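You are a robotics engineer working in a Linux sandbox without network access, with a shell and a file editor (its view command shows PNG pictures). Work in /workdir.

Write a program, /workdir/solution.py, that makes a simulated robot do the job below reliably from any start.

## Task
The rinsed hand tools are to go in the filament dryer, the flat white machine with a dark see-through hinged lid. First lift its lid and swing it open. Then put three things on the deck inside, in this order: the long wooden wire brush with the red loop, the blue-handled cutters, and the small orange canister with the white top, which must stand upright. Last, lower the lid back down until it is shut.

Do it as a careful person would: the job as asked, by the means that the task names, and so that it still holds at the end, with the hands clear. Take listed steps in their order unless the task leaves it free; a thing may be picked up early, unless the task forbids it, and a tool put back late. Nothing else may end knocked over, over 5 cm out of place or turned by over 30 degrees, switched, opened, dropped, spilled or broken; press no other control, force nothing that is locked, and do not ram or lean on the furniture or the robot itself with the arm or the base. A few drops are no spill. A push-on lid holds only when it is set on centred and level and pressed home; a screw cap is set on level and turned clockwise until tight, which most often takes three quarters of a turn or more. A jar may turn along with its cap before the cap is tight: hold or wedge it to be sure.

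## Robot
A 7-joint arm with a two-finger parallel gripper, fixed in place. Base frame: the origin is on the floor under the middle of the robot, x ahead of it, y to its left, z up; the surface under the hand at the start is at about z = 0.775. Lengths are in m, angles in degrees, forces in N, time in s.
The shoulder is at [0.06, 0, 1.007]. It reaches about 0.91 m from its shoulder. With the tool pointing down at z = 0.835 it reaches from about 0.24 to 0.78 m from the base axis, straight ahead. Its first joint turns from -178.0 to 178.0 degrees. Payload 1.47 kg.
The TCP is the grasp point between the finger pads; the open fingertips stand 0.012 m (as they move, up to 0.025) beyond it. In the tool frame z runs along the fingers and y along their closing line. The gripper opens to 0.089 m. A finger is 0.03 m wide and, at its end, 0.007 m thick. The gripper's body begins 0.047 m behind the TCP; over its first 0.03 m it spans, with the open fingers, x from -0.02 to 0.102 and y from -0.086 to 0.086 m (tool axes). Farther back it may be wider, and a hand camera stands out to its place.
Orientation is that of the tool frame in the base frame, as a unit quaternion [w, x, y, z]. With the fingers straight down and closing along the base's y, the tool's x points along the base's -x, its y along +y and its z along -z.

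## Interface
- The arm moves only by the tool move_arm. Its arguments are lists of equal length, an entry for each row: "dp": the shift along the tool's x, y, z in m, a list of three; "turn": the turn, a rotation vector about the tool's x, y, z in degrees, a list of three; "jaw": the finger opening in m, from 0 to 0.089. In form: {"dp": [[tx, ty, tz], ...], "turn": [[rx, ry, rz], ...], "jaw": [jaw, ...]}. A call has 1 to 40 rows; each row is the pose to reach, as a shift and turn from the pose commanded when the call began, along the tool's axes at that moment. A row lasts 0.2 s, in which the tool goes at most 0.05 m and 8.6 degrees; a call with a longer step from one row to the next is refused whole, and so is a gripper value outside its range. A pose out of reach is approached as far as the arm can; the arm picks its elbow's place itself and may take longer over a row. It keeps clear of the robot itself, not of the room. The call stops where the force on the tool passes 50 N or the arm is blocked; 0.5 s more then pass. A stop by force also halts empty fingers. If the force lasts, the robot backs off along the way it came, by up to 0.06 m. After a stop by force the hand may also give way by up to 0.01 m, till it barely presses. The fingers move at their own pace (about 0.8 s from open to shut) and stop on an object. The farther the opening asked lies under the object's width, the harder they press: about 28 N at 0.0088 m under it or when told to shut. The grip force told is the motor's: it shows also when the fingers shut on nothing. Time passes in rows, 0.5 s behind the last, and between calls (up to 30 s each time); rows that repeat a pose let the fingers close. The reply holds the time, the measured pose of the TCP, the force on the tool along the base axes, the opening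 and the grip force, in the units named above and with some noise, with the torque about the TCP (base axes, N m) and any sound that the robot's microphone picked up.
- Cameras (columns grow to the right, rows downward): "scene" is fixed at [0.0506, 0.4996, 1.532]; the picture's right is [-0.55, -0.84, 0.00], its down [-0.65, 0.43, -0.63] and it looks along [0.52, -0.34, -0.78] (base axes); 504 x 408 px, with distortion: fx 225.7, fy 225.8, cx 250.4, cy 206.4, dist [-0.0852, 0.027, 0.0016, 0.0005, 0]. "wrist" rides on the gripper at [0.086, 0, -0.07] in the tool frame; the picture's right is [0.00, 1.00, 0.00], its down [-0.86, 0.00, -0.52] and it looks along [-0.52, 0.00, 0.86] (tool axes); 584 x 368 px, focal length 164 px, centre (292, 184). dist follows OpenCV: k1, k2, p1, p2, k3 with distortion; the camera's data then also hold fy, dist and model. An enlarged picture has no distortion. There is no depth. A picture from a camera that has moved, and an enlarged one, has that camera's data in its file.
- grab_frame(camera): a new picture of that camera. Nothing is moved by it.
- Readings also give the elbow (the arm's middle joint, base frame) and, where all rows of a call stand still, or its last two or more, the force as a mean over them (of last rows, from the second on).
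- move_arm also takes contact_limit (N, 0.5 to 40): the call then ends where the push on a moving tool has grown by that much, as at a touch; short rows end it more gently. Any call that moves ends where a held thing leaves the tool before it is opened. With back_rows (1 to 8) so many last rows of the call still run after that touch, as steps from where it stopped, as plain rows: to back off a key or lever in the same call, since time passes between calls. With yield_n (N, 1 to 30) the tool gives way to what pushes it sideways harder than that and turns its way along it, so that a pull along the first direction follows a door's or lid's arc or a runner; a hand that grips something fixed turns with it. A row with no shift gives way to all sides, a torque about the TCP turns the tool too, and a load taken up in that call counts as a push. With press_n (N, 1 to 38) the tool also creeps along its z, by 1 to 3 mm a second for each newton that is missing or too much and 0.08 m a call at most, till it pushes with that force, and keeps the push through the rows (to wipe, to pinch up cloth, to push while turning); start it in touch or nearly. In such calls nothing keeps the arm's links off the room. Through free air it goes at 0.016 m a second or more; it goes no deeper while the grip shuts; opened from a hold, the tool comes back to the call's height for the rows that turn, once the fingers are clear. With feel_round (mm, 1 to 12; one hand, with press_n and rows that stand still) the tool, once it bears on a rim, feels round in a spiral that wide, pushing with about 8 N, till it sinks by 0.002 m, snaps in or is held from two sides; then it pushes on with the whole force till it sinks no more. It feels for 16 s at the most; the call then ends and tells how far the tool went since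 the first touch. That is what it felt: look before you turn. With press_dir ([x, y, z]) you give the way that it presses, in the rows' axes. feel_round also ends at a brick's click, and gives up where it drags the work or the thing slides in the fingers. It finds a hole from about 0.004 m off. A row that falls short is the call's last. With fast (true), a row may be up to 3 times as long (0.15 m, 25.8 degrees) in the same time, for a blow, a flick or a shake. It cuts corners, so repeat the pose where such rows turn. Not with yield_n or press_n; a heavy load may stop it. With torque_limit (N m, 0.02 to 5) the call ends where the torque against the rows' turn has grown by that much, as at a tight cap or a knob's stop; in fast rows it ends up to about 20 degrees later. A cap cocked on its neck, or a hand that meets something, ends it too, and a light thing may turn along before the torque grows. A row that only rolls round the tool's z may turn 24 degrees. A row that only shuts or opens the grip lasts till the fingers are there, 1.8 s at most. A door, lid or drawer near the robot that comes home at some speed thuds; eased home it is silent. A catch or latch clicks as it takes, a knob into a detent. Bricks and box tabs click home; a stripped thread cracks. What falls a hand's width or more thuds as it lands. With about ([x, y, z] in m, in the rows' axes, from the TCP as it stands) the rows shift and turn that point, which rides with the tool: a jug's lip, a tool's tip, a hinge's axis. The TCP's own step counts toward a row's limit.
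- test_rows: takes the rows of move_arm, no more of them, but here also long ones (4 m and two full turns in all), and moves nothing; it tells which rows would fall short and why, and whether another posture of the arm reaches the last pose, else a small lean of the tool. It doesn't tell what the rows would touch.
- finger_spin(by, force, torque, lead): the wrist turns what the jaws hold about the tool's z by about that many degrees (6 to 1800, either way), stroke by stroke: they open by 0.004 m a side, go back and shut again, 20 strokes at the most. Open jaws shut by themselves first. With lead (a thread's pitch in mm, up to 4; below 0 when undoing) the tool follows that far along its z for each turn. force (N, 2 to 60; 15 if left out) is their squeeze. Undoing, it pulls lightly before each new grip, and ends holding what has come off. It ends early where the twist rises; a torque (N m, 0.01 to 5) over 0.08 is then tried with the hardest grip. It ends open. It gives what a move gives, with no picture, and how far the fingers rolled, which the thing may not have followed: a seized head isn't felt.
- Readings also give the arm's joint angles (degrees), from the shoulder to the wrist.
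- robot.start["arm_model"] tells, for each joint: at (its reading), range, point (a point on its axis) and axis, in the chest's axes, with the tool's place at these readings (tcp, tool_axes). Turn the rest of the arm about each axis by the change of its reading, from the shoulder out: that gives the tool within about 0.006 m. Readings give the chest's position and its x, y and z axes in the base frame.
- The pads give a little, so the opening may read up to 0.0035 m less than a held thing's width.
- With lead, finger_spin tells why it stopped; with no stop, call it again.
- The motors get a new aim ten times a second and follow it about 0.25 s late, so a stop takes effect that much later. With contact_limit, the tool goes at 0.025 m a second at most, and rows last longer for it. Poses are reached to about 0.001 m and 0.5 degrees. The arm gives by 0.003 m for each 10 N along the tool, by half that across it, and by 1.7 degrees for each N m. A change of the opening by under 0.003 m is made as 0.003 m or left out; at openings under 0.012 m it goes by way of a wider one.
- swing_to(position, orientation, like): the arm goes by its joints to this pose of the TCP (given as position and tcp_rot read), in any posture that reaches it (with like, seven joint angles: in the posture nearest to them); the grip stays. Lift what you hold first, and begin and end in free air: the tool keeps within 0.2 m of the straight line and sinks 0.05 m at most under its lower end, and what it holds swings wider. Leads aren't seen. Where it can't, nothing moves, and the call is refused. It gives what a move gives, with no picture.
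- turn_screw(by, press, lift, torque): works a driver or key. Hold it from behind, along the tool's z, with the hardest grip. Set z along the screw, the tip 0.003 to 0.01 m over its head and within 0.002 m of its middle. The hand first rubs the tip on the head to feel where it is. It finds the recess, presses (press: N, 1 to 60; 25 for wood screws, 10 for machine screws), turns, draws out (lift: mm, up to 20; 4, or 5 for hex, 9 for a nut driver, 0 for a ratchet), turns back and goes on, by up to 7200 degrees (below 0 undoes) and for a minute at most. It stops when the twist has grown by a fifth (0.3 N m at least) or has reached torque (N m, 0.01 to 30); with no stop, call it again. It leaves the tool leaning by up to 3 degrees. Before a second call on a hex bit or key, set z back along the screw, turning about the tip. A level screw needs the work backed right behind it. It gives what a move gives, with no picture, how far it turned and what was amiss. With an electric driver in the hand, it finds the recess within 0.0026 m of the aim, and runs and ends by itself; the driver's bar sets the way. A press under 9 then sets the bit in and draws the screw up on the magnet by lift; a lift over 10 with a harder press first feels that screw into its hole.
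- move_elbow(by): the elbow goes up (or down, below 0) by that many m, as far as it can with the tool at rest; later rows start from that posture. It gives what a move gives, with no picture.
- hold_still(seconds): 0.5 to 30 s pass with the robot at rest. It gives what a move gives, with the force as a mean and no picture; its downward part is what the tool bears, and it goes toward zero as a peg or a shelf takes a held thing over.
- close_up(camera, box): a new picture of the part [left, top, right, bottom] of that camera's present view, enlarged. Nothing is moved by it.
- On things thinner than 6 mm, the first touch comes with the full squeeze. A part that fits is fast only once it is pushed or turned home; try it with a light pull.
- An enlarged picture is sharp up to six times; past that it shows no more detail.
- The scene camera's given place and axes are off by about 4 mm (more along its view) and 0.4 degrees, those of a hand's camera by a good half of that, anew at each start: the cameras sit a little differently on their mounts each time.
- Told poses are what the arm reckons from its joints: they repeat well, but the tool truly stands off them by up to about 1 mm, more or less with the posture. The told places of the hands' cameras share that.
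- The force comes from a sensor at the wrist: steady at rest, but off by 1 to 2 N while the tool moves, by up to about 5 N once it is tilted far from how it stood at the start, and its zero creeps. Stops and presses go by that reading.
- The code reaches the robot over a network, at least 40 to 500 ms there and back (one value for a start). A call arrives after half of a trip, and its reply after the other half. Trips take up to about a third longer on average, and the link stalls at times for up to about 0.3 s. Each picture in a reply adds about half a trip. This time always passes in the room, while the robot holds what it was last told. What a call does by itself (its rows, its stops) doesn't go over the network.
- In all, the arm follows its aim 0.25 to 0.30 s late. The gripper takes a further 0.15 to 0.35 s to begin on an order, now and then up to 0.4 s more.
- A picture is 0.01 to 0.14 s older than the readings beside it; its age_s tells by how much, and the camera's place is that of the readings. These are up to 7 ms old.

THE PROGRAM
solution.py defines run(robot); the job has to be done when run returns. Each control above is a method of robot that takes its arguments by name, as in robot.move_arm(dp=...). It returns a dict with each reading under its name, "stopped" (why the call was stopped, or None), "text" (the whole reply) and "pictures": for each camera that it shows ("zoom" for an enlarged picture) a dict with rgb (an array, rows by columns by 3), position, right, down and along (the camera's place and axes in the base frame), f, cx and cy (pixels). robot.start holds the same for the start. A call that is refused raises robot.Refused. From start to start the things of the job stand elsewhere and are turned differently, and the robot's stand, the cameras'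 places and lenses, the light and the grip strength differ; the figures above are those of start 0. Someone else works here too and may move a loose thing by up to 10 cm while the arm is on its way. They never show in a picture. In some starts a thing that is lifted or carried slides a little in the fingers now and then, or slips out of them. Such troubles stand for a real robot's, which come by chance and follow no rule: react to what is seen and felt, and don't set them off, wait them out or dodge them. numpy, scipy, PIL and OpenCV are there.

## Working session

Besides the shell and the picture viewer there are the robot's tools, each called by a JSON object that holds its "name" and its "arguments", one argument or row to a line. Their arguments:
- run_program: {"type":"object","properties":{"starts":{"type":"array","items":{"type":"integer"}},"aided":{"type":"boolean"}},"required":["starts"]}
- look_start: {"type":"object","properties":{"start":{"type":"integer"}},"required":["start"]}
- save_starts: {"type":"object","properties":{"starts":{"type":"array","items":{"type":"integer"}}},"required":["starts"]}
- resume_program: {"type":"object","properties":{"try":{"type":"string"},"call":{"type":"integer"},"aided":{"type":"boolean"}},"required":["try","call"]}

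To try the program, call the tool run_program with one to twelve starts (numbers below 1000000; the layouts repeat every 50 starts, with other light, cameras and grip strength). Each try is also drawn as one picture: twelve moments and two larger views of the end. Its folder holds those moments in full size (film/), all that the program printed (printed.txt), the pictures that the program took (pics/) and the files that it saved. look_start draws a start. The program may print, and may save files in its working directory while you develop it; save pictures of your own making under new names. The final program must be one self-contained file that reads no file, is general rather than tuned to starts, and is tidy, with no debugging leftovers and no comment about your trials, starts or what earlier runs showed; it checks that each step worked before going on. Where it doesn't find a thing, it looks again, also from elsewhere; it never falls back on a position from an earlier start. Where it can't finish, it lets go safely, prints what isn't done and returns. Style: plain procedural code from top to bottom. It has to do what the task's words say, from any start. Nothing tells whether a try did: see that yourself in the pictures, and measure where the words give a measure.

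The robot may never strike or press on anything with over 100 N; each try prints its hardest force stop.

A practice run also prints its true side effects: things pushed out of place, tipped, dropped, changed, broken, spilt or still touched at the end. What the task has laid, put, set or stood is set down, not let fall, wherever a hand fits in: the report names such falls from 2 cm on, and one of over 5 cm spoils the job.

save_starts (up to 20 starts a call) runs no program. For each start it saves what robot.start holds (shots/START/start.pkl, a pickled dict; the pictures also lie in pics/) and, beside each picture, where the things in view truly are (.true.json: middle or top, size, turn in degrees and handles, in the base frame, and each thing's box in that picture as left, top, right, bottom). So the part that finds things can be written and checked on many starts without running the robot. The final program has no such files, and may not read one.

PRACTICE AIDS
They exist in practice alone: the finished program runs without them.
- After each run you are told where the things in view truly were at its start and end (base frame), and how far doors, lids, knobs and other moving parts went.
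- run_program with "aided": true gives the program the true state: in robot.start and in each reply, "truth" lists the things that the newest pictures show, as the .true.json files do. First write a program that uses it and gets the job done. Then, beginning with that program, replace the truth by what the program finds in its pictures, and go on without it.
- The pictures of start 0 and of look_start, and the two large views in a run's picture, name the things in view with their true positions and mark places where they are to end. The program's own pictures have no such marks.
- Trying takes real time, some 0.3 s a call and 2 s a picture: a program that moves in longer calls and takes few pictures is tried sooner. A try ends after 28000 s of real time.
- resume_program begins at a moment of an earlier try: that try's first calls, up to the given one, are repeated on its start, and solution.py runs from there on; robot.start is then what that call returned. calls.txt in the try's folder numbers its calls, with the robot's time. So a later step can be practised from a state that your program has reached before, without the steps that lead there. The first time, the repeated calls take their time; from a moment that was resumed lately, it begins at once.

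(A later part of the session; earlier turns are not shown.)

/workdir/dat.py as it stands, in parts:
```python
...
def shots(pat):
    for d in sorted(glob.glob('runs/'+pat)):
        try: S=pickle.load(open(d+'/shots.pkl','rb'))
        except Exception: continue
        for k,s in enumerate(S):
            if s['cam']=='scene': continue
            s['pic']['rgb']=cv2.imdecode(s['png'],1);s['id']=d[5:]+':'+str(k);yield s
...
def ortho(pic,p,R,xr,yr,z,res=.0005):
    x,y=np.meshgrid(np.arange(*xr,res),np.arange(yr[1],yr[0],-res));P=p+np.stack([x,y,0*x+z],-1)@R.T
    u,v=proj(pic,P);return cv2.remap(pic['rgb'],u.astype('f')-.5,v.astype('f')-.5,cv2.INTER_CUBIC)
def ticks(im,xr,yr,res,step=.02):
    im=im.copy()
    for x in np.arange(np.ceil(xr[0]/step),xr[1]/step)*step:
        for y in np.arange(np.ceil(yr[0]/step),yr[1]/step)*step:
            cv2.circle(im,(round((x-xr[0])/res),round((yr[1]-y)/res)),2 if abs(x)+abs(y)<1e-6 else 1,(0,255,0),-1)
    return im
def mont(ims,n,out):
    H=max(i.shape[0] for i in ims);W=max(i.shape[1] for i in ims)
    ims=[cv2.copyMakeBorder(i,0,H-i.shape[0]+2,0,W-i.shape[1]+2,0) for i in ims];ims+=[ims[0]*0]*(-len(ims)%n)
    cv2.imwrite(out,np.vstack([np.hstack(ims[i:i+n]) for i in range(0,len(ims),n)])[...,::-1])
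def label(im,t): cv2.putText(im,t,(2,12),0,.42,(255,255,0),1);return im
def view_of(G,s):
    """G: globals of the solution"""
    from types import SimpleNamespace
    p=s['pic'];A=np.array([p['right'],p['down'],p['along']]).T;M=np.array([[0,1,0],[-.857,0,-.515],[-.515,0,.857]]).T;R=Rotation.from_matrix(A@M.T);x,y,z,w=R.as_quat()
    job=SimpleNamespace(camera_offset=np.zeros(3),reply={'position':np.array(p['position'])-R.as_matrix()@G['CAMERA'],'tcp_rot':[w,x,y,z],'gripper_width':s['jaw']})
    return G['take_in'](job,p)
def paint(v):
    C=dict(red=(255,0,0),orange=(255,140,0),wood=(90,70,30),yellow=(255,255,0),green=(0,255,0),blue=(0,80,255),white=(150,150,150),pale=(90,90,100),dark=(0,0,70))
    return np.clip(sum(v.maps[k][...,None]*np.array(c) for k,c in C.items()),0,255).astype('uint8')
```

{"name": "run_program", "arguments": {
  "starts": [4,14,20,21,22,30,31,32],
  "aided": true
}}

```text
start 4: the program ran to its end; ended at 320 s after 135 calls; force stops 0; side effects: none; picture: runs/016_start4/film.png
truly, at the start (base frame, m): filament dryer lid middle [0.47, -0.19, 0.888], turned to -0.0 degrees (shut 0.0, open 100.0); brass brush middle [0.673, 0.294, 0.788], turned 0.0 degrees; flush cutters middle [0.805, 0.024, 0.78], turned 2.0 degrees; spent desiccant canister middle [0.56, 0.215, 0.801], turned -22.0 degrees; isopropyl bottle cap middle [0.343, 0.212, 0.928], turned 91.0 degrees
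truly, at the end (base frame, m): filament dryer lid middle [0.469, -0.19, 0.888], turned to -0.0 degrees (shut 0.0, open 100.0); filament dryer middle [0.484, -0.19, 0.808], turned 90.0 degrees; filament dryer heat dial middle [0.623, -0.225, 0.824], turned to 0.0 degrees (shut 0.0, open 120.0); filament dryer power switch middle [0.63, -0.284, 0.822], turned to -0.0 degrees (shut 0.0, open 44.0); filament dryer plug middle [0.29, -0.09, 0.83], turned -6.0 degrees; untrimmed phone stand middle [0.72, -0.27, 0.815], turned 90.0 degrees; filament dryer cord middle [0.29, -0.237, 0.79]; empty spool middle [0.4, -0.484, 0.836], turned 10.0 degrees
truly, parts that move: filament dryer lid turns from 0 (shut) to 100 (open) degrees: -0 at the start, -0 to 89.4 on the way, -0 at the end; winder take up turntable turns from 0 (shut) to 360 (open) degrees: -0 at the start, -0 to -0 on the way, -0 at the end; spool winder crank turns from 0 (shut) to 360 (open) degrees: -0 at the start, -0 to -0 on the way, -0 at the end; filament dryer heat dial turns from 0 (shut) to 120 (open) degrees: 0 at the start, 0 to 0 on the way, 0 at the end; filament dryer power switch turns from 0 (shut) to 44 (open) degrees: -0 at the start, -0 to -0 on the way, -0 at the end; flush cutters handle turns from 0 (shut) to 19 (open) degrees: -0 at the start, -0 to -0 on the way, -0 at the end; filament dryer start button slides from 0 (shut) to 4 (open) mm: -0 at the start, -0 to -0 on the way, -0 at the end
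Done: the three things are in the dryer and its lid is shut.

start 14: the program ran to its end; ended at 250 s after 128 calls; force stops 0; side effects: none; picture: runs/016_start14/film.png
truly, at the start (base frame, m): filament dryer lid middle [0.502, 0.304, 0.888], turned to -0.0 degrees (shut 0.0, open 100.0); brass brush middle [0.304, 0.79, 0.788], turned 45.0 degrees; flush cutters middle [0.285, 0.556, 0.78], turned -64.0 degrees; spent desiccant canister middle [0.437, 0.67, 0.801], turned -9.0 degrees
truly, at the end (base frame, m): filament dryer lid middle [0.502, 0.304, 0.888], turned to -0.0 degrees (shut 0.0, open 100.0); filament dryer middle [0.512, 0.315, 0.808], turned 135.0 degrees; filament dryer heat dial middle [0.636, 0.387, 0.824], turned to 0.0 degrees (shut 0.0, open 120.0); filament dryer plug middle [0.304, 0.247, 0.83], turned 39.0 degrees; filament dryer power switch middle [0.682, 0.35, 0.822], turned to -0.0 degrees (shut 0.0, open 44.0); filament dryer cord middle [0.408, 0.144, 0.79]; isopropyl bottle cap middle [0.128, 0.498, 0.928], turned 136.0 degrees; untrimmed phone stand middle [0.735, 0.424, 0.815], turned 135.0 degrees
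truly, parts that move: filament dryer lid turns from 0 (shut) to 100 (open) degrees: -0 at the start, -0 to 89.2 on the way, -0 at the end; winder take up turntable turns from 0 (shut) to 360 (open) degrees: -0 at the start, -0 to -0 on the way, -0 at the end; spool winder crank turns from 0 (shut) to 360 (open) degrees: -0 at the start, -0 to -0 on the way, -0 at the end; filament dryer heat dial turns from 0 (shut) to 120 (open) degrees: 0 at the start, 0 to 0 on the way, 0 at the end; filament dryer power switch turns from 0 (shut) to 44 (open) degrees: -0 at the start, -0 to -0 on the way, -0 at the end; flush cutters handle turns from 0 (shut) to 19 (open) degrees: -0 at the start, -0 to -0 on the way, -0 at the end; filament dryer start button slides from 0 (shut) to 4 (open) mm: -0 at the start, -0 to -0 on the way, -0 at the end
Done: the three things are in the dryer and its lid is shut.

start 20: the program ran to its end; ended at 290 s after 147 calls; force stops 0; side effects: none; picture: runs/016_start20/film.png
truly, at the start (base frame, m): filament dryer lid middle [0.47, -0.14, 0.888], turned to -0.0 degrees (shut 0.0, open 100.0); brass brush middle [0.673, 0.344, 0.788], turned 0.0 degrees; flush cutters middle [0.45, 0.138, 0.78], turned -121.0 degrees; spent desiccant canister middle [0.6, 0.221, 0.801], turned 58.0 degrees
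truly, at the end (base frame, m): filament dryer lid middle [0.47, -0.14, 0.888], turned to -0.0 degrees (shut 0.0, open 100.0); filament dryer middle [0.484, -0.14, 0.808], turned 90.0 degrees; filament dryer heat dial middle [0.623, -0.175, 0.824], turned to 0.0 degrees (shut 0.0, open 120.0); filament dryer power switch middle [0.63, -0.234, 0.822], turned to -0.0 degrees (shut 0.0, open 44.0); filament dryer plug middle [0.29, -0.04, 0.83], turned -6.0 degrees; untrimmed phone stand middle [0.72, -0.22, 0.815], turned 90.0 degrees; filament dryer cord middle [0.29, -0.187, 0.79]; empty spool middle [0.4, -0.434, 0.836], turned 10.0 degrees
truly, parts that move: filament dryer lid turns from 0 (shut) to 100 (open) degrees: -0 at the start, -0 to 86.9 on the way, -0 at the end; filament dryer heat dial turns from 0 (shut) to 120 (open) degrees: 0 at the start, 0 to 0 on the way, 0 at the end; filament dryer power switch turns from 0 (shut) to 44 (open) degrees: -0 at the start, -0 to -0 on the way, -0 at the end; winder take up turntable turns from 0 (shut) to 360 (open) degrees: -0 at the start, -0 to -0 on the way, -0 at the end; spool winder crank turns from 0 (shut) to 360 (open) degrees: -0 at the start, -0 to -0 on the way, -0 at the end; flush cutters handle turns from 0 (shut) to 19 (open) degrees: -0 at the start, -0 to -0 on the way, -0 at the end; filament dryer start button slides from 0 (shut) to 4 (open) mm: -0 at the start, -0 to -0 on the way, -0 at the end
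Done: the three things are in the dryer and its lid is shut.

start 21: the program ran to its end; ended at 280 s after 153 calls; force stops 0; side effects: spent desiccant tipped; picture: runs/016_start21/film.png
truly, at the start (base frame, m): filament dryer lid middle [0.502, 0.233, 0.888], turned to -0.0 degrees (shut 0.0, open 100.0); brass brush middle [0.304, 0.719, 0.788], turned 45.0 degrees; flush cutters middle [0.414, 0.458, 0.78], turned -100.0 degrees; spent desiccant canister middle [0.56, 0.66, 0.801], turned 29.0 degrees; filament dryer plug middle [0.304, 0.177, 0.83], turned 39.0 degrees; isopropyl bottle cap middle [0.128, 0.428, 0.928], turned 136.0 degrees; filament dryer middle [0.512, 0.243, 0.808], turned 135.0 degrees
truly, at the end (base frame, m): filament dryer lid middle [0.368, 0.101, 0.971], turned to 88.1 degrees (shut 0.0, open 100.0); brass brush middle [0.501, 0.245, 0.84], turned -179.0 degrees; filament dryer deck top [0.499, 0.231, 0.829], turned 135.0 degrees; flush cutters middle [0.575, 0.273, 0.832], turned 30.0 degrees; spent desiccant canister middle [0.713, 0.548, 0.797], turned 83.0 degrees; spool winder crank middle [0.872, 0.023, 0.894], turned to -0.0 degrees (shut 0.0, open 360.0); empty spool middle [0.66, -0.024, 0.836], turned 55.0 degrees; winder take up turntable middle [0.66, -0.024, 0.8], turned to -0.0 degrees (shut 0.0, open 360.0); purple filament spool middle [0.841, 0.198, 0.808], turned 45.0 degrees; stringy test tower middle [0.926, -0.036, 0.814], turned 135.0 degrees; filament dryer power switch middle [0.683, 0.28, 0.821], turned to -0.0 degrees (shut 0.0, open 44.0); cordless heat gun middle [1.02, 0.069, 0.878], turned -135.0 degrees; flush cutters handle middle [0.54, 0.232, 0.834], turned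 to -0.0 degrees (shut 0.0, open 19.0); winder supply turntable middle [0.824, -0.188, 0.8], turned to 0.0 degrees (shut 0.0, open 360.0); filament dryer heat dial middle [0.636, 0.317, 0.823], turned to 0.0 degrees (shut 0.0, open 120.0); stringy toy rocket middle [0.997, -0.106, 0.832], turned 135.0 degrees
truly, parts that move: filament dryer lid turns from 0 (shut) to 100 (open) degrees: -0 at the start, -0 to 89.3 on the way, 88.1 at the end; winder take up turntable turns from 0 (shut) to 360 (open) degrees: -0 at the start, -0 to -0 on the way, -0 at the end; spool winder crank turns from 0 (shut) to 360 (open) degrees: -0 at the start, -0 to -0 on the way, -0 at the end; filament dryer heat dial turns from 0 (shut) to 120 (open) degrees: 0 at the start, 0 to 0 on the way, 0 at the end; filament dryer power switch turns from 0 (shut) to 44 (open) degrees: -0 at the start, -0 to -0 on the way, -0 at the end; flush cutters handle turns from 0 (shut) to 19 (open) degrees: -0 at the start, -0 to -0 on the way, -0 at the end; filament dryer start button slides from 0 (shut) to 4 (open) mm: -0 at the start, -0 to -0 on the way, -0 at the end; winder supply turntable turns from 0 (shut) to 360 (open) degrees: 0 at the start, 0 to 0 on the way, 0 at the end
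Not done: the canister could not be found

start 22: the program ran to its end; ended at 351 s after 184 calls; force stops 0; side effects: none; picture: runs/016_start22/film.png
truly, at the start (base frame, m): filament dryer lid middle [0.47, -0.09, 0.888], turned to -0.0 degrees (shut 0.0, open 100.0); brass brush middle [0.673, 0.394, 0.788], turned 0.0 degrees; flush cutters middle [0.631, 0.174, 0.78], turned -115.0 degrees; spent desiccant canister middle [0.836, 0.122, 0.801], turned 36.0 degrees; isopropyl bottle cap middle [0.343, 0.312, 0.928], turned 91.0 degrees; isopropyl bottle middle [0.343, 0.312, 0.854], turned 91.0 degrees
truly, at the end (base frame, m): filament dryer lid middle [0.47, -0.09, 0.888], turned to -0.0 degrees (shut 0.0, open 100.0); filament dryer middle [0.485, -0.09, 0.808], turned 90.0 degrees; filament dryer heat dial middle [0.623, -0.125, 0.824], turned to 0.0 degrees (shut 0.0, open 120.0); filament dryer power switch middle [0.63, -0.184, 0.822], turned to -0.0 degrees (shut 0.0, open 44.0); filament dryer plug middle [0.29, 0.01, 0.83], turned -6.0 degrees; untrimmed phone stand middle [0.72, -0.17, 0.815], turned 90.0 degrees; filament dryer cord middle [0.29, -0.137, 0.79]; isopropyl bottle cap middle [0.343, 0.312, 0.928], turned 91.0 degrees; empty spool middle [0.4, -0.384, 0.836], turned 10.0 degrees
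truly, parts that move: filament dryer lid turns from 0 (shut) to 100 (open) degrees: -0 at the start, -0 to 89.4 on the way, -0 at the end; winder take up turntable turns from 0 (shut) to 360 (open) degrees: -0 at the start, -0 to -0 on the way, -0 at the end; spool winder crank turns from 0 (shut) to 360 (open) degrees: -0 at the start, -0 to -0 on the way, -0 at the end; filament dryer heat dial turns from 0 (shut) to 120 (open) degrees: 0 at the start, 0 to 0 on the way, 0 at the end; filament dryer power switch turns from 0 (shut) to 44 (open) degrees: -0 at the start, -0 to -0 on the way, -0 at the end; flush cutters handle turns from 0 (shut) to 19 (open) degrees: -0 at the start, -0 to -0 on the way, -0 at the end; filament dryer start button slides from 0 (shut) to 4 (open) mm: -0 at the start, -0 to -0 on the way, -0 at the end; winder supply turntable turns from 0 (shut) to 360 (open) degrees: 0 at the start, 0 to 0 on the way, 0 at the end
Done: the three things are in the dryer and its lid is shut.

start 30: the program ran to its end; ended at 260 s after 122 calls; force stops 0; side effects: none; picture: runs/016_start30/film.png
truly, at the start (base frame, m): filament dryer lid middle [0.339, -0.466, 0.888], turned to -0.0 degrees (shut 0.0, open 100.0); brass brush middle [0.825, -0.268, 0.788], turned -45.0 degrees; flush cutters middle [0.708, -0.409, 0.78], turned -88.0 degrees; spent desiccant canister middle [0.562, -0.303, 0.801], turned 81.0 degrees; filament dryer plug middle [0.283, -0.269, 0.83], turned -51.0 degrees; isopropyl bottle cap middle [0.534, -0.092, 0.928], turned 46.0 degrees
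truly, at the end (base frame, m): filament dryer lid middle [0.337, -0.466, 0.888], turned to -0.0 degrees (shut 0.0, open 100.0); filament dryer middle [0.348, -0.477, 0.808], turned 46.0 degrees; filament dryer heat dial middle [0.423, -0.598, 0.824], turned to 0.0 degrees (shut 0.0, open 120.0); filament dryer plug middle [0.283, -0.269, 0.83], turned -51.0 degrees; filament dryer power switch middle [0.387, -0.645, 0.822], turned to -0.0 degrees (shut 0.0, open 44.0); filament dryer cord middle [0.178, -0.373, 0.79]; isopropyl bottle cap middle [0.534, -0.092, 0.928], turned 46.0 degrees; untrimmed phone stand middle [0.46, -0.7, 0.815], turned 45.0 degrees
truly, parts that move: filament dryer lid turns from 0 (shut) to 100 (open) degrees: -0 at the start, -0 to 88.8 on the way, -0 at the end; filament dryer heat dial turns from 0 (shut) to 120 (open) degrees: 0 at the start, 0 to 0 on the way, 0 at the end; filament dryer power switch turns from 0 (shut) to 44 (open) degrees: -0 at the start, -0 to -0 on the way, -0 at the end; winder take up turntable turns from 0 (shut) to 360 (open) degrees: -0 at the start, -0 to -0 on the way, -0 at the end; spool winder crank turns from 0 (shut) to 360 (open) degrees: -0 at the start, -0 to -0 on the way, -0 at the end; flush cutters handle turns from 0 (shut) to 19 (open) degrees: -0 at the start, -0 to -0 on the way, -0 at the end; filament dryer start button slides from 0 (shut) to 4 (open) mm: -0 at the start, -0 to -0 on the way, -0 at the end
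Done: the three things are in the dryer and its lid is shut.

start 31: the program ran to its end; ended at 303 s after 145 calls; force stops 0; side effects: none; picture: runs/016_start31/film.png
truly, at the start (base frame, m): filament dryer lid middle [0.537, 0.268, 0.888], turned to -0.0 degrees (shut 0.0, open 100.0); brass brush middle [0.339, 0.755, 0.788], turned 45.0 degrees; flush cutters middle [0.366, 0.508, 0.78], turned -46.0 degrees; spent desiccant canister middle [0.353, 0.613, 0.801], turned -112.0 degrees; isopropyl bottle cap middle [0.163, 0.463, 0.928], turned 136.0 degrees; isopropyl bottle middle [0.163, 0.463, 0.854], turned 136.0 degrees
truly, at the end (base frame, m): filament dryer lid middle [0.537, 0.268, 0.888], turned to -0.0 degrees (shut 0.0, open 100.0); filament dryer middle [0.548, 0.279, 0.808], turned 135.0 degrees; filament dryer heat dial middle [0.671, 0.352, 0.824], turned to 0.0 degrees (shut 0.0, open 120.0); filament dryer plug middle [0.339, 0.212, 0.83], turned 39.0 degrees; filament dryer power switch middle [0.717, 0.315, 0.822], turned to -0.0 degrees (shut 0.0, open 44.0); filament dryer cord middle [0.443, 0.108, 0.79]; isopropyl bottle cap middle [0.163, 0.463, 0.928], turned 136.0 degrees; untrimmed phone stand middle [0.771, 0.389, 0.815], turned 135.0 degrees
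truly, parts that move: filament dryer lid turns from 0 (shut) to 100 (open) degrees: -0 at the start, -0 to 89.3 on the way, -0 at the end; winder take up turntable turns from 0 (shut) to 360 (open) degrees: -0 at the start, -0 to -0 on the way, -0 at the end; spool winder crank turns from 0 (shut) to 360 (open) degrees: -0 at the start, -0 to -0 on the way, -0 at the end; filament dryer heat dial turns from 0 (shut) to 120 (open) degrees: 0 at the start, 0 to 0 on the way, 0 at the end; filament dryer power switch turns from 0 (shut) to 44 (open) degrees: -0 at the start, -0 to -0 on the way, -0 at the end; flush cutters handle turns from 0 (shut) to 19 (open) degrees: -0 at the start, -0 to -0 on the way, -0 at the end; filament dryer start button slides from 0 (shut) to 4 (open) mm: -0 at the start, -0 to -0 on the way, -0 at the end
Done: the three things are in the dryer and its lid is shut.

start 32: the program ran to its end; ended at 265 s after 123 calls; force stops 0; side effects: none; picture: runs/016_start32/film.png
truly, at the start (base frame, m): filament dryer lid middle [0.466, 0.268, 0.888], turned to -0.0 degrees (shut 0.0, open 100.0); brass brush middle [0.269, 0.755, 0.788], turned 45.0 degrees; flush cutters middle [0.364, 0.529, 0.78], turned -152.0 degrees; spent desiccant canister middle [0.376, 0.644, 0.801], turned -152.0 degrees; isopropyl bottle cap middle [0.093, 0.463, 0.928], turned 136.0 degrees; isopropyl bottle middle [0.093, 0.463, 0.854], turned 136.0 degrees; filament dryer plug middle [0.269, 0.212, 0.83], turned 39.0 degrees
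truly, at the end (base frame, m): filament dryer lid middle [0.467, 0.268, 0.888], turned to -0.0 degrees (shut 0.0, open 100.0); filament dryer middle [0.477, 0.279, 0.808], turned 135.0 degrees; filament dryer heat dial middle [0.6, 0.352, 0.824], turned to 0.0 degrees (shut 0.0, open 120.0); filament dryer power switch middle [0.646, 0.315, 0.822], turned to -0.0 degrees (shut 0.0, open 44.0); filament dryer plug middle [0.269, 0.212, 0.83], turned 39.0 degrees; untrimmed phone stand middle [0.7, 0.389, 0.815], turned 135.0 degrees; filament dryer cord middle [0.372, 0.108, 0.79]; isopropyl bottle cap middle [0.093, 0.463, 0.928], turned 136.0 degrees
truly, parts that move: filament dryer lid turns from 0 (shut) to 100 (open) degrees: -0 at the start, -0 to 87.1 on the way, -0 at the end; filament dryer heat dial turns from 0 (shut) to 120 (open) degrees: 0 at the start, 0 to 0 on the way, 0 at the end; filament dryer power switch turns from 0 (shut) to 44 (open) degrees: -0 at the start, -0 to -0 on the way, -0 at the end; winder take up turntable turns from 0 (shut) to 360 (open) degrees: -0 at the start, -0 to -0 on the way, -0 at the end; spool winder crank turns from 0 (shut) to 360 (open) degrees: -0 at the start, -0 to -0 on the way, -0 at the end; flush cutters handle turns from 0 (shut) to 19 (open) degrees: -0 at the start, -0 to -0 on the way, -0 at the end; filament dryer start button slides from 0 (shut) to 4 (open) mm: -0 at the start, -0 to -0 on the way, -0 at the end
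Done: the three things are in the dryer and its lid is shut.
```

```bash
cd /workdir && sh lg.sh 016; grep -A14 "^pick can" runs/016_start21/log.txt | cut -c1-240 | grep -v obstacle
```

```text
== runs/016_start14 Done: the three things are in the dryer and its lid is shut.
| H | bru 2,0,30,-15,0,-15,-60 c6.8 w13 drawn13 low0 | bru 0,0,30,-5,0,0,-40 c0.6 w16 low-1 off1 wall28 | cut 3,0,20,0,0,0,0 c1.7 w12 low-1 off2 wall25 | can 4,0,40,0,0,0,-60 c1.6 w44 low0 off2 wall44 | H lid1.0 lid0.8
== runs/016_start20 Done: the three things are in the dryer and its lid is shut.
| H | bru 2,0,10,0,0,15,-40 c4.3 w24 drawn22 low0 | bru 2,0,0,0,0,0,-40 c4.1 w23 drawn23 low0 | bru 0,0,30,0,0,0,-20 c0.3 w16 FAILED#68 z0.8887 left | bru 0,0,20,0,0,0,-20 c0.2 w16 low-2 off0 wall33 | cut 0,0,10,0,0,0,0 c1.4 w12 low4 off2 wall22 | can 5,180,-30,0,0,0,0 c0.9 w44 low14 off3 wall21 | H lid1.0 lid0.3
== runs/016_start21 Not done: the canister could not be found
| H | bru 2,180,-10,5,0,0,-40 c4.4 w25 drawn22 low1 | bru 2,0,10,0,0,0,-40 c4.2 w24 drawn23 low0 | bru 0,0,20,0,0,0,-40 c0.3 w16 low1 off7 wall26 | cut 0,0,10,0,0,0,0 c1.5 FAILED#94 z0.8081 force | cut 3,0,10,0,0,0,-20 c1.3 w12 low3 off3 wall19 | can 2,0,40,0,0,0,-60 c1.2 w43 NOTCARRIED#129 z1.0254 left (bru 0.70 tilt1 ERR 548mm 142deg)
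== runs/016_start22 Done: the three things are in the dryer and its lid is shut.
| H | bru 2,180,0,0,0,15,-60 c4.4 w25 drawn22 low0 | bru 2,180,10,5,0,15,-60 c4.5 w22 drawn STOP FAILED#67 z0.8193 left | bru 2,180,0,5,0,0,-60 c4.5 w23 drawn23 low0 | bru 0,0,20,-5,0,0,-60 c0.4 FAILED#96 z0.8111 force | bru 0,0,20,-5,0,0,-60 c0.5 w16 low-1 off3 wall25 | cut 3,0,10,0,0,0,0 c1.4 w12 low-2 off2 wall18 | can 7,180,40,0,0,0,-80 c0.9 w44 low0 off5 wall54 | H lid1.0 lid-1.2
== runs/016_start30 Done: the three things are in the dryer and its lid is shut.
| H | bru 2,0,30,-10,0,-30,-60 c5.9 w14 drawn14 low0 | bru 0,0,30,0,0,0,-20 c0.3 w16 low0 off3 wall26 | cut 0,0,30,0,0,0,-20 c1.7 w12 low5 off4 wall19 | can 2,180,20,0,0,0,0 c1.0 w44 low16 off2 wall43 | H lid1.0 lid0.3
== runs/016_start31 Done: the three things are in the dryer and its lid is shut.
| H | bru 2,180,-10,15,12,0,-40 c6.3 w0 FAILED#37 z0.8137 left | bru 2,0,20,-15,0,0,-60 c6.6 w14 drawn14 low1 | bru 0,0,30,-10,0,0,-80 c2.4 w16 low-1 off1 wall31 | cut 3,0,0,0,0,0,0 c1.8 w12 low2 off1 wall21 | can 5,0,50,0,0,0,-20 c1.4 w44 low14 off2 wall54 | H lid1.0 lid-0.3
== runs/016_start32 Done: the three things are in the dryer and its lid is shut.
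| H | bru 2,0,20,-10,0,-45,-20 c6.6 w14 drawn14 low4 | bru 0,0,30,5,0,0,0 c0.8 w16 low-2 off1 wall30 | cut 3,0,20,0,0,0,0 c1.4 w12 low-2 off1 wall21 | can 5,0,50,0,0,0,-20 c1.6 w44 low-1 off1 wall54 | H lid1.0 lid0.1
== runs/016_start4 Done: the three things are in the dryer and its lid is shut.
| H | bru 2,180,0,0,0,0,0 c4.0 w25 drawn23 low0 | bru 2,180,0,0,0,0,0 c4.0 w23 drawn23 low0 | bru 0,0,20,0,0,0,0 c0.1 w16 low0 off1 wall30 | cut 3,180,30,0,0,0,-40 c1.4 w11 low1 off3 wall24 | can 6,180,-20,0,0,0,0 c0.4 w44 low-1 off0 wall42 | H lid1.0 lid-0.1
pick canister [  2.   0.  40.   0.   0.   0. -60.] [ 81.7397  74.1332 -60.      54.8649  64.4519  36.5803  -8.2435] 1.1816541328024304
shot 21 pick_up #123
   canister 1.00 rest 0 at [ 0.4746  0.262  -0.026 ] yaw 0 | true [ 0.4744  0.263  -0.026 ] tilt 0 ERR 1mm 0deg
   now 1.1516327506962682
 233.4 #126 down [0. 0. 0.] | p [0.561, 0.6588, 0.8042] F [0.2, 0.1, -0.1] w 0.08 q [79, 78, -52, 54, 62, 28, -8] lid 88.1 [0.406, 0.139, 0.833] 
 236.3 #127 gripped | p [0.5609, 0.6588, 0.8046] F [0.2, 0.0, 0.0] w 0.0439 q [79, 78, -52, 54, 62, 28, -8] lid 88.1 [0.406, 0.139, 0.833] 
 238.8 #128 lifted | p [0.5609, 0.6593, 0.8886] F [-0.3, 0.0, -0.8] w 0.0439 q [81, 71, -57, 56, 60, 35, -7] lid 88.1 [0.406, 0.139, 0.833] 
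place 0.40613797686971903 [ 44.529   23.4178   0.      95.3072 -24.5377  93.5952 145.4947] [-0.03   0.04   0.026]
 242.1 #129 not carried | p [0.6339, 0.5699, 1.0254] F [0.0, -0.7, 1.7] w 0.0129 q [69, 54, -45, 54, 33, 45, 57] lid 88.1 [0.406, 0.139, 0.833] the held thing left the tool; the commanded pose is now the measured o thud
shot 22 overview #135
   brush 0.70 rest 0 at [ 0.314   0.5276 -0.044 ] yaw 53 | true [0.1436 0.0067 0.008 ] tilt 1 ERR 548mm 142deg
   cutters none | true [ 0.1927 -0.0174  0.005 ] tilt 1
   canister none | true [ 0.5045  0.0758 -0.03  ] tilt 88
shot 23 overview #137
   brush none | true [0.1436 0.0067 0.008 ] tilt 1
```

```bash
cd /workdir && grep -E "obstacle|^shot" runs/016_start21/log.txt | head -24 | cut -c1-70 | tr '\n' ';'; echo; grep -E "bru.*ERR|^pick bru" runs/016_start{4,20,21,22}/log.txt 2>/dev/null | head -0; for s in 4 20 21 22 14 30 32; do grep -A3 -E "drawn" runs/016_start$s/log.txt | head -0;  grep -E "^   brush.*ERR|drawn" runs/016_start$s/log.txt | grep -B1 -A1 drawn | grep -v drawn | awk '{printf "%s ", $0}' | sed -E 's/ +brush [0-9.]+ rest . at//g; s/\| true[^E]*ERR[^d]*deg/;/g' ; echo; done; python3 - <<'E'
from dat import *
ims=[]
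for s in shots('015_start27'):
    if s['tag']=='glance_at_deck': ims.append(label(s['pic']['rgb'].copy(),s['id']));break
for s in shots('015_start26'):
    if s['tag']=='glance_at_deck': ims.append(label(s['pic']['rgb'].copy(),s['id']));break
S=list(shots('016_start21'))
for s in S[22:26]: ims.append(label(s['pic']['rgb'].copy(),s['id']))
mont(ims,2,'v/a.png')
E
```

```text
shot 1 view_shut_dryer #3;obstacle 0.1 [ 0.4428  0.5543 -0.052 ] 0.95;obstacle 0.1 [ 0.3456 -0.2688 -0.052 ] 0.93;obstacle 0.1 [ 0.0606 -0.314  -0.052 ] 0.98;shot 2 view_shut_dryer #5;shot 3 overview #7;obstacle 0.1 [ 0.2393  0.5686 -0.052 ] 1.0;obstacle 0.1 [ 0.2485  0.7702 -0.052 ] 0.97;obstacle 0.1 [ 0.44    0.5672 -0.052 ] 0.92;obstacle 0.04 [ 0.0096  0.4005 -0.052 ] 0.85;shot 4 overview #9;obstacle 0.1 [ 0.2383  0.5677 -0.052 ] 1.0;obstacle 0.1 [ 0.2451  0.7689 -0.052 ] 0.97;obstacle 0.1 [ 0.4405  0.5683 -0.052 ] 0.93;shot 5 overview #12;obstacle 0.1 [ 0.352  -0.2611 -0.052 ] 1.0;shot 6 overview #15;shot 7 overview #18;obstacle 0.1 [ 0.2372  0.5665 -0.052 ] 1.0;obstacle 0.1 [ 0.2493  0.7699 -0.052 ] 0.97;obstacle 0.1 [ 0.4385  0.5663 -0.052 ] 0.95;obstacle 0.1 [ 0.0441  0.7579 -0.052 ] 0.8;shot 8 look_at_deck #38;shot 9 pick_up #42;
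 [ 0.34    0.4822 -0.044 ] yaw 90 ; [ 0.3498  0.392  -0.044 ] yaw 76 ; [ 0.3505  0.3927 -0.044 ] yaw 76 ; [ 0.3568  0.371  -0.044 ] yaw 61 ; 
 [ 0.3397  0.4826 -0.044 ] yaw 90 ; [ 0.3751  0.3866 -0.044 ] yaw 91 ; [ 0.3751  0.3867 -0.044 ] yaw 91 ; [ 0.3865  0.3575 -0.044 ] yaw 77 ; 
 [ 0.332   0.4838 -0.044 ] yaw 133 ; [ 0.3404  0.3871 -0.044 ] yaw 119 ; [ 0.3424  0.3857 -0.044 ] yaw 118 ; [ 0.3502  0.3618 -0.044 ] yaw 102 ; 
 [ 0.3385  0.4803 -0.044 ] yaw 89 ; [ 0.3736  0.3906 -0.044 ] yaw 90 ; [ 0.3756  0.3893 -0.044 ] yaw 90 ; [ 0.4058  0.3611 -0.044 ] yaw 94 ; [ 0.4076  0.36   -0.044 ] yaw 95 ; [ 0.4194  0.3468 -0.044 ] yaw 79 ; 
 [ 0.3287  0.4827 -0.044 ] yaw 132 ; [ 0.2979  0.402  -0.044 ] yaw 117 ; 
 [ 0.3526  0.4788 -0.044 ] yaw 43 ; [ 0.2979  0.4068 -0.044 ] yaw 14 ; 
 [ 0.3371  0.4844 -0.044 ] yaw 133 ; [ 0.2662  0.4268 -0.044 ] yaw 89 ; 
```

View /workdir/v/a.png

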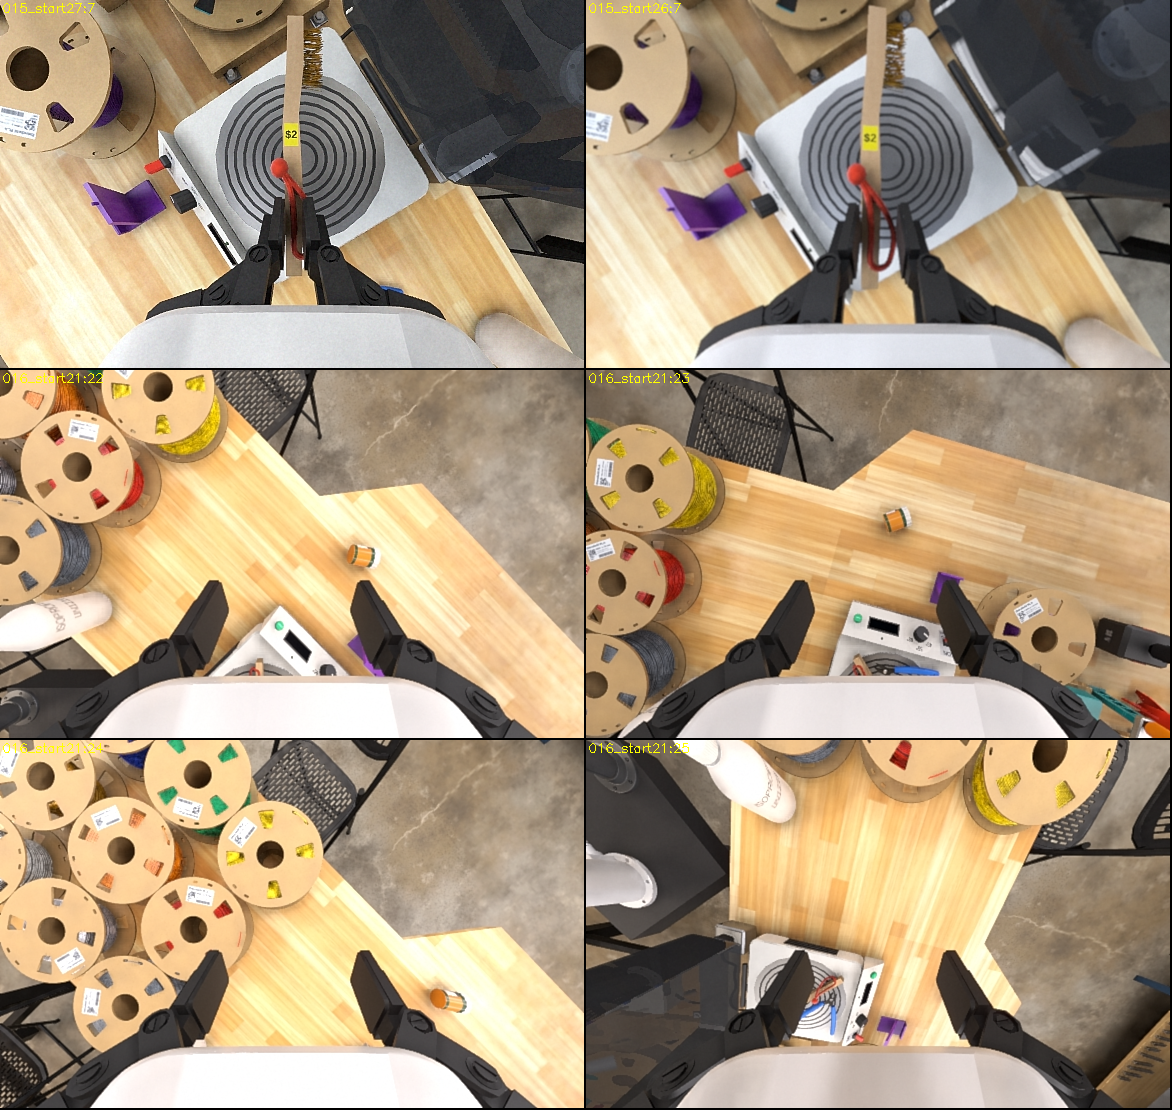

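```bash
cd /workdir && f(){ grep -B$3 -A$4 "#$2 " runs/016_start$1/log.txt | grep -v obstacle | sed -E 's/ q \[.*\] lid [0-9.]+ \[[^]]*\]//' | cut -c1-220; echo; }; f 22 67 5 6; f 22 96 4 7; f 21 94 4 6; f 31 37 4 6
```

```text
shot 11 pick_up #62
   brush 0.97 rest 0 at [ 0.3756  0.3893 -0.044 ] yaw 90 | true [ 0.3733  0.3905 -0.045 ] tilt 1 ERR 3mm -1deg
   now 4.543538292482686
 126.8 #65 down [0. 0. 0.] | p [0.7085, 0.2556, 0.8043] F [0.0, 0.0, -0.2] w 0.0461 
 128.2 #66 gripped | p [0.7081, 0.2558, 0.8066] F [-2.9, -1.1, 3.1] w 0.0228 
 131.3 #67 drawn | p [0.7475, 0.2313, 0.8193] F [-0.2, 0.2, 1.0] w 0.0 stopped in row 8: the held thing left the tool; the commanded pose is 
 131.3 #67 pick failed | p [0.7475, 0.2313, 0.8193] F [-0.2, 0.2, 1.0] w 0.0 stopped in row 8: the held thing left the tool; the commanded pose is 
shot 12 overview #73
   brush 0.87 rest 0 at [ 0.4058  0.3611 -0.044 ] yaw 94 | true [ 0.4062  0.362  -0.046 ] tilt 0 ERR 1mm -2deg
   cutters 0.93 rest 0 at [ 0.3078  0.2817 -0.047 ] yaw -25 | true [ 0.3067  0.2809 -0.047 ] tilt 0 ERR 1mm -0deg
   canister 0.98 rest 0 at [ 0.4994  0.21   -0.026 ] yaw 0 | true [ 0.5025  0.209  -0.026 ] tilt 0 ERR 3mm 0deg
pick brush [  2. 180.   0.   5.   0.   0. -60.] [ 40.7517  67.3666 -60.      46.7186  53.5101  80.8689  87.2653] 4.45707363567973
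shot 13 pick_up #76

pick brush [  0.   0.  20.  -5.   0.   0. -60.] [ 43.5458  64.7371 -60.      57.1021  72.3326  74.9664 -88.1121] 0.44
shot 15 pick_up #93
   brush 0.89 rest 0 at [ 0.4209  0.3476 -0.044 ] yaw 79 | true [ 0.4201  0.3471 -0.046 ] tilt 0 ERR 1mm -1deg
   now 0.4733332126731238
 180.3 #96 down [0.0005 0.0001 0.0052] | p [0.7531, 0.2643, 0.8111] F [-0.2, 0.5, 0.8] w 0.0463 stopped in row 6: the force on the tool changed by as much as was aske
 180.3 #96 pick failed | p [0.7531, 0.2643, 0.8111] F [-0.2, 0.5, 0.8] w 0.0463 stopped in row 6: the force on the tool changed by as much as was aske
shot 16 overview #103
   brush 0.80 rest 0 at [ 0.41   0.265 -0.044] yaw 80 | true [ 0.4108  0.2671 -0.046 ] tilt 0 ERR 2mm 0deg
   cutters 0.91 rest 0 at [ 0.3079  0.2814 -0.047 ] yaw -25 | true [ 0.3067  0.2809 -0.047 ] tilt 0 ERR 1mm -0deg
   canister 0.94 rest 0 at [ 0.4996  0.2092 -0.026 ] yaw 0 | true [ 0.5025  0.209  -0.026 ] tilt 0 ERR 3mm 0deg
   swing off [-2. -2.  4. -0. -4. -2.  1.] at [ 43.  59. -60.  69.  71.  75. -99.]
pick brush [  0.   0.  20.  -5.   0.   0. -60.] [ 42.6882  59.2244 -60.      68.7939  70.6661  74.8216 -99.3276] 0.4724145990887754

pick cutters [ 0.  0. 10.  0.  0.  0.  0.] [ 59.0027  34.6009   0.      83.9833 -11.2458  62.6269  99.5808] 1.4634574671975678
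shot 16 pick_up #91
   cutters 1.00 rest 0 at [ 0.2476  0.2316 -0.047 ] yaw -10 | true [ 0.2465  0.2311 -0.047 ] tilt 0 ERR 1mm -0deg
   now 1.469157467197567
 176.9 #94 down [0.0005 0.0007 0.0059] | p [0.4088, 0.5145, 0.8081] F [-0.2, -0.1, 0.3] w 0.0375 stopped in row 6: the force on the tool changed by as much as was aske
 176.9 #94 pick failed | p [0.4088, 0.5145, 0.8081] F [-0.2, -0.1, 0.3] w 0.0375 stopped in row 6: the force on the tool changed by as much as was aske
shot 17 overview #99
   brush 0.66 rest 0 at [0.1444 0.0086 0.011 ] yaw -90 | true [0.1443 0.0035 0.008 ] tilt 1 ERR 5mm -1deg
   cutters 0.98 rest 0 at [ 0.3392  0.2718 -0.047 ] yaw 23 | true [ 0.3373  0.2715 -0.047 ] tilt 0 ERR 2mm 0deg
   canister 0.99 rest 0 at [ 0.4769  0.2593 -0.026 ] yaw 0 | true [ 0.4752  0.2599 -0.026 ] tilt 0 ERR 2mm 0deg
pick cutters [  3.   0.  10.   0.   0.   0. -20.] [ 69.1885  37.4409 -20.      84.3706  14.3762  50.6264  -2.8716] 1.2992849073194557
shot 18 pick_up #102

shot 6 pick_up #33
   brush 0.97 rest 0 at [ 0.3398  0.4816 -0.044 ] yaw 132 | true [ 0.338   0.4828 -0.044 ] tilt 5 ERR 2mm -3deg
   now 6.293933142645761
  81.3 #36 down [0. 0. 0.] | p [0.3711, 0.7086, 0.8088] F [0.3, 0.2, 0.6] w 0.046 
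  83.8 #37 gripped | p [0.3715, 0.7101, 0.8137] F [0.2, -0.3, 1.4] w 0.0 stopped in row 1: the held thing left the tool; the commanded pose is 
  83.8 #37 pick failed | p [0.3715, 0.7101, 0.8137] F [0.2, -0.3, 1.4] w 0.0 stopped in row 1: the held thing left the tool; the commanded pose is 
shot 7 overview #43
   brush 0.70 rest 0 at [ 0.3454  0.4842 -0.044 ] yaw 139 | true [ 0.3444  0.4832 -0.044 ] tilt 4 ERR 1mm -1deg
   cutters 0.90 rest 0 at [ 0.1866  0.3137 -0.047 ] yaw 44 | true [ 0.186   0.3108 -0.047 ] tilt 0 ERR 3mm 0deg
   canister 0.68 rest 0 at [ 0.2511  0.3744 -0.026 ] yaw 0 | true [ 0.251  0.373 -0.026] tilt 0 ERR 1mm 0deg
```

```bash
cd /workdir && python3 - <<'E'
from dat import *
G={};exec(open('solution.py').read(),G)
ims=[]
for s in list(shots('016_start21'))[22:]:
    t=s['all']['spent desiccant canister']
    if not any(x['name']==t['name'] for x in s['truth']): continue
    R=G['turn'](G['UP'],t['yaw']);p=np.array(t['centre'])
    im=ticks(ortho(s['pic'],p,R,(-.05,.05),(-.05,.05),0.0,.0004),(-.05,.05),(-.05,.05),.0004)
    v=view_of(G,s);pic=dict(s['pic'],rgb=paint(v));ims+=[label(im,s['id']),ortho(pic,p,R,(-.05,.05),(-.05,.05),0.0,.0004)]
print(t)
mont(ims[:16],4,'v/a.png')
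E
```

```text
{'name': 'spent desiccant canister', 'centre': [0.713, 0.548, 0.797], 'size': [0.045, 0.045, 0.052], 'yaw': 83.0, 'tilt': 88, 'foot_top_z': [0.765, 0.829]}
```

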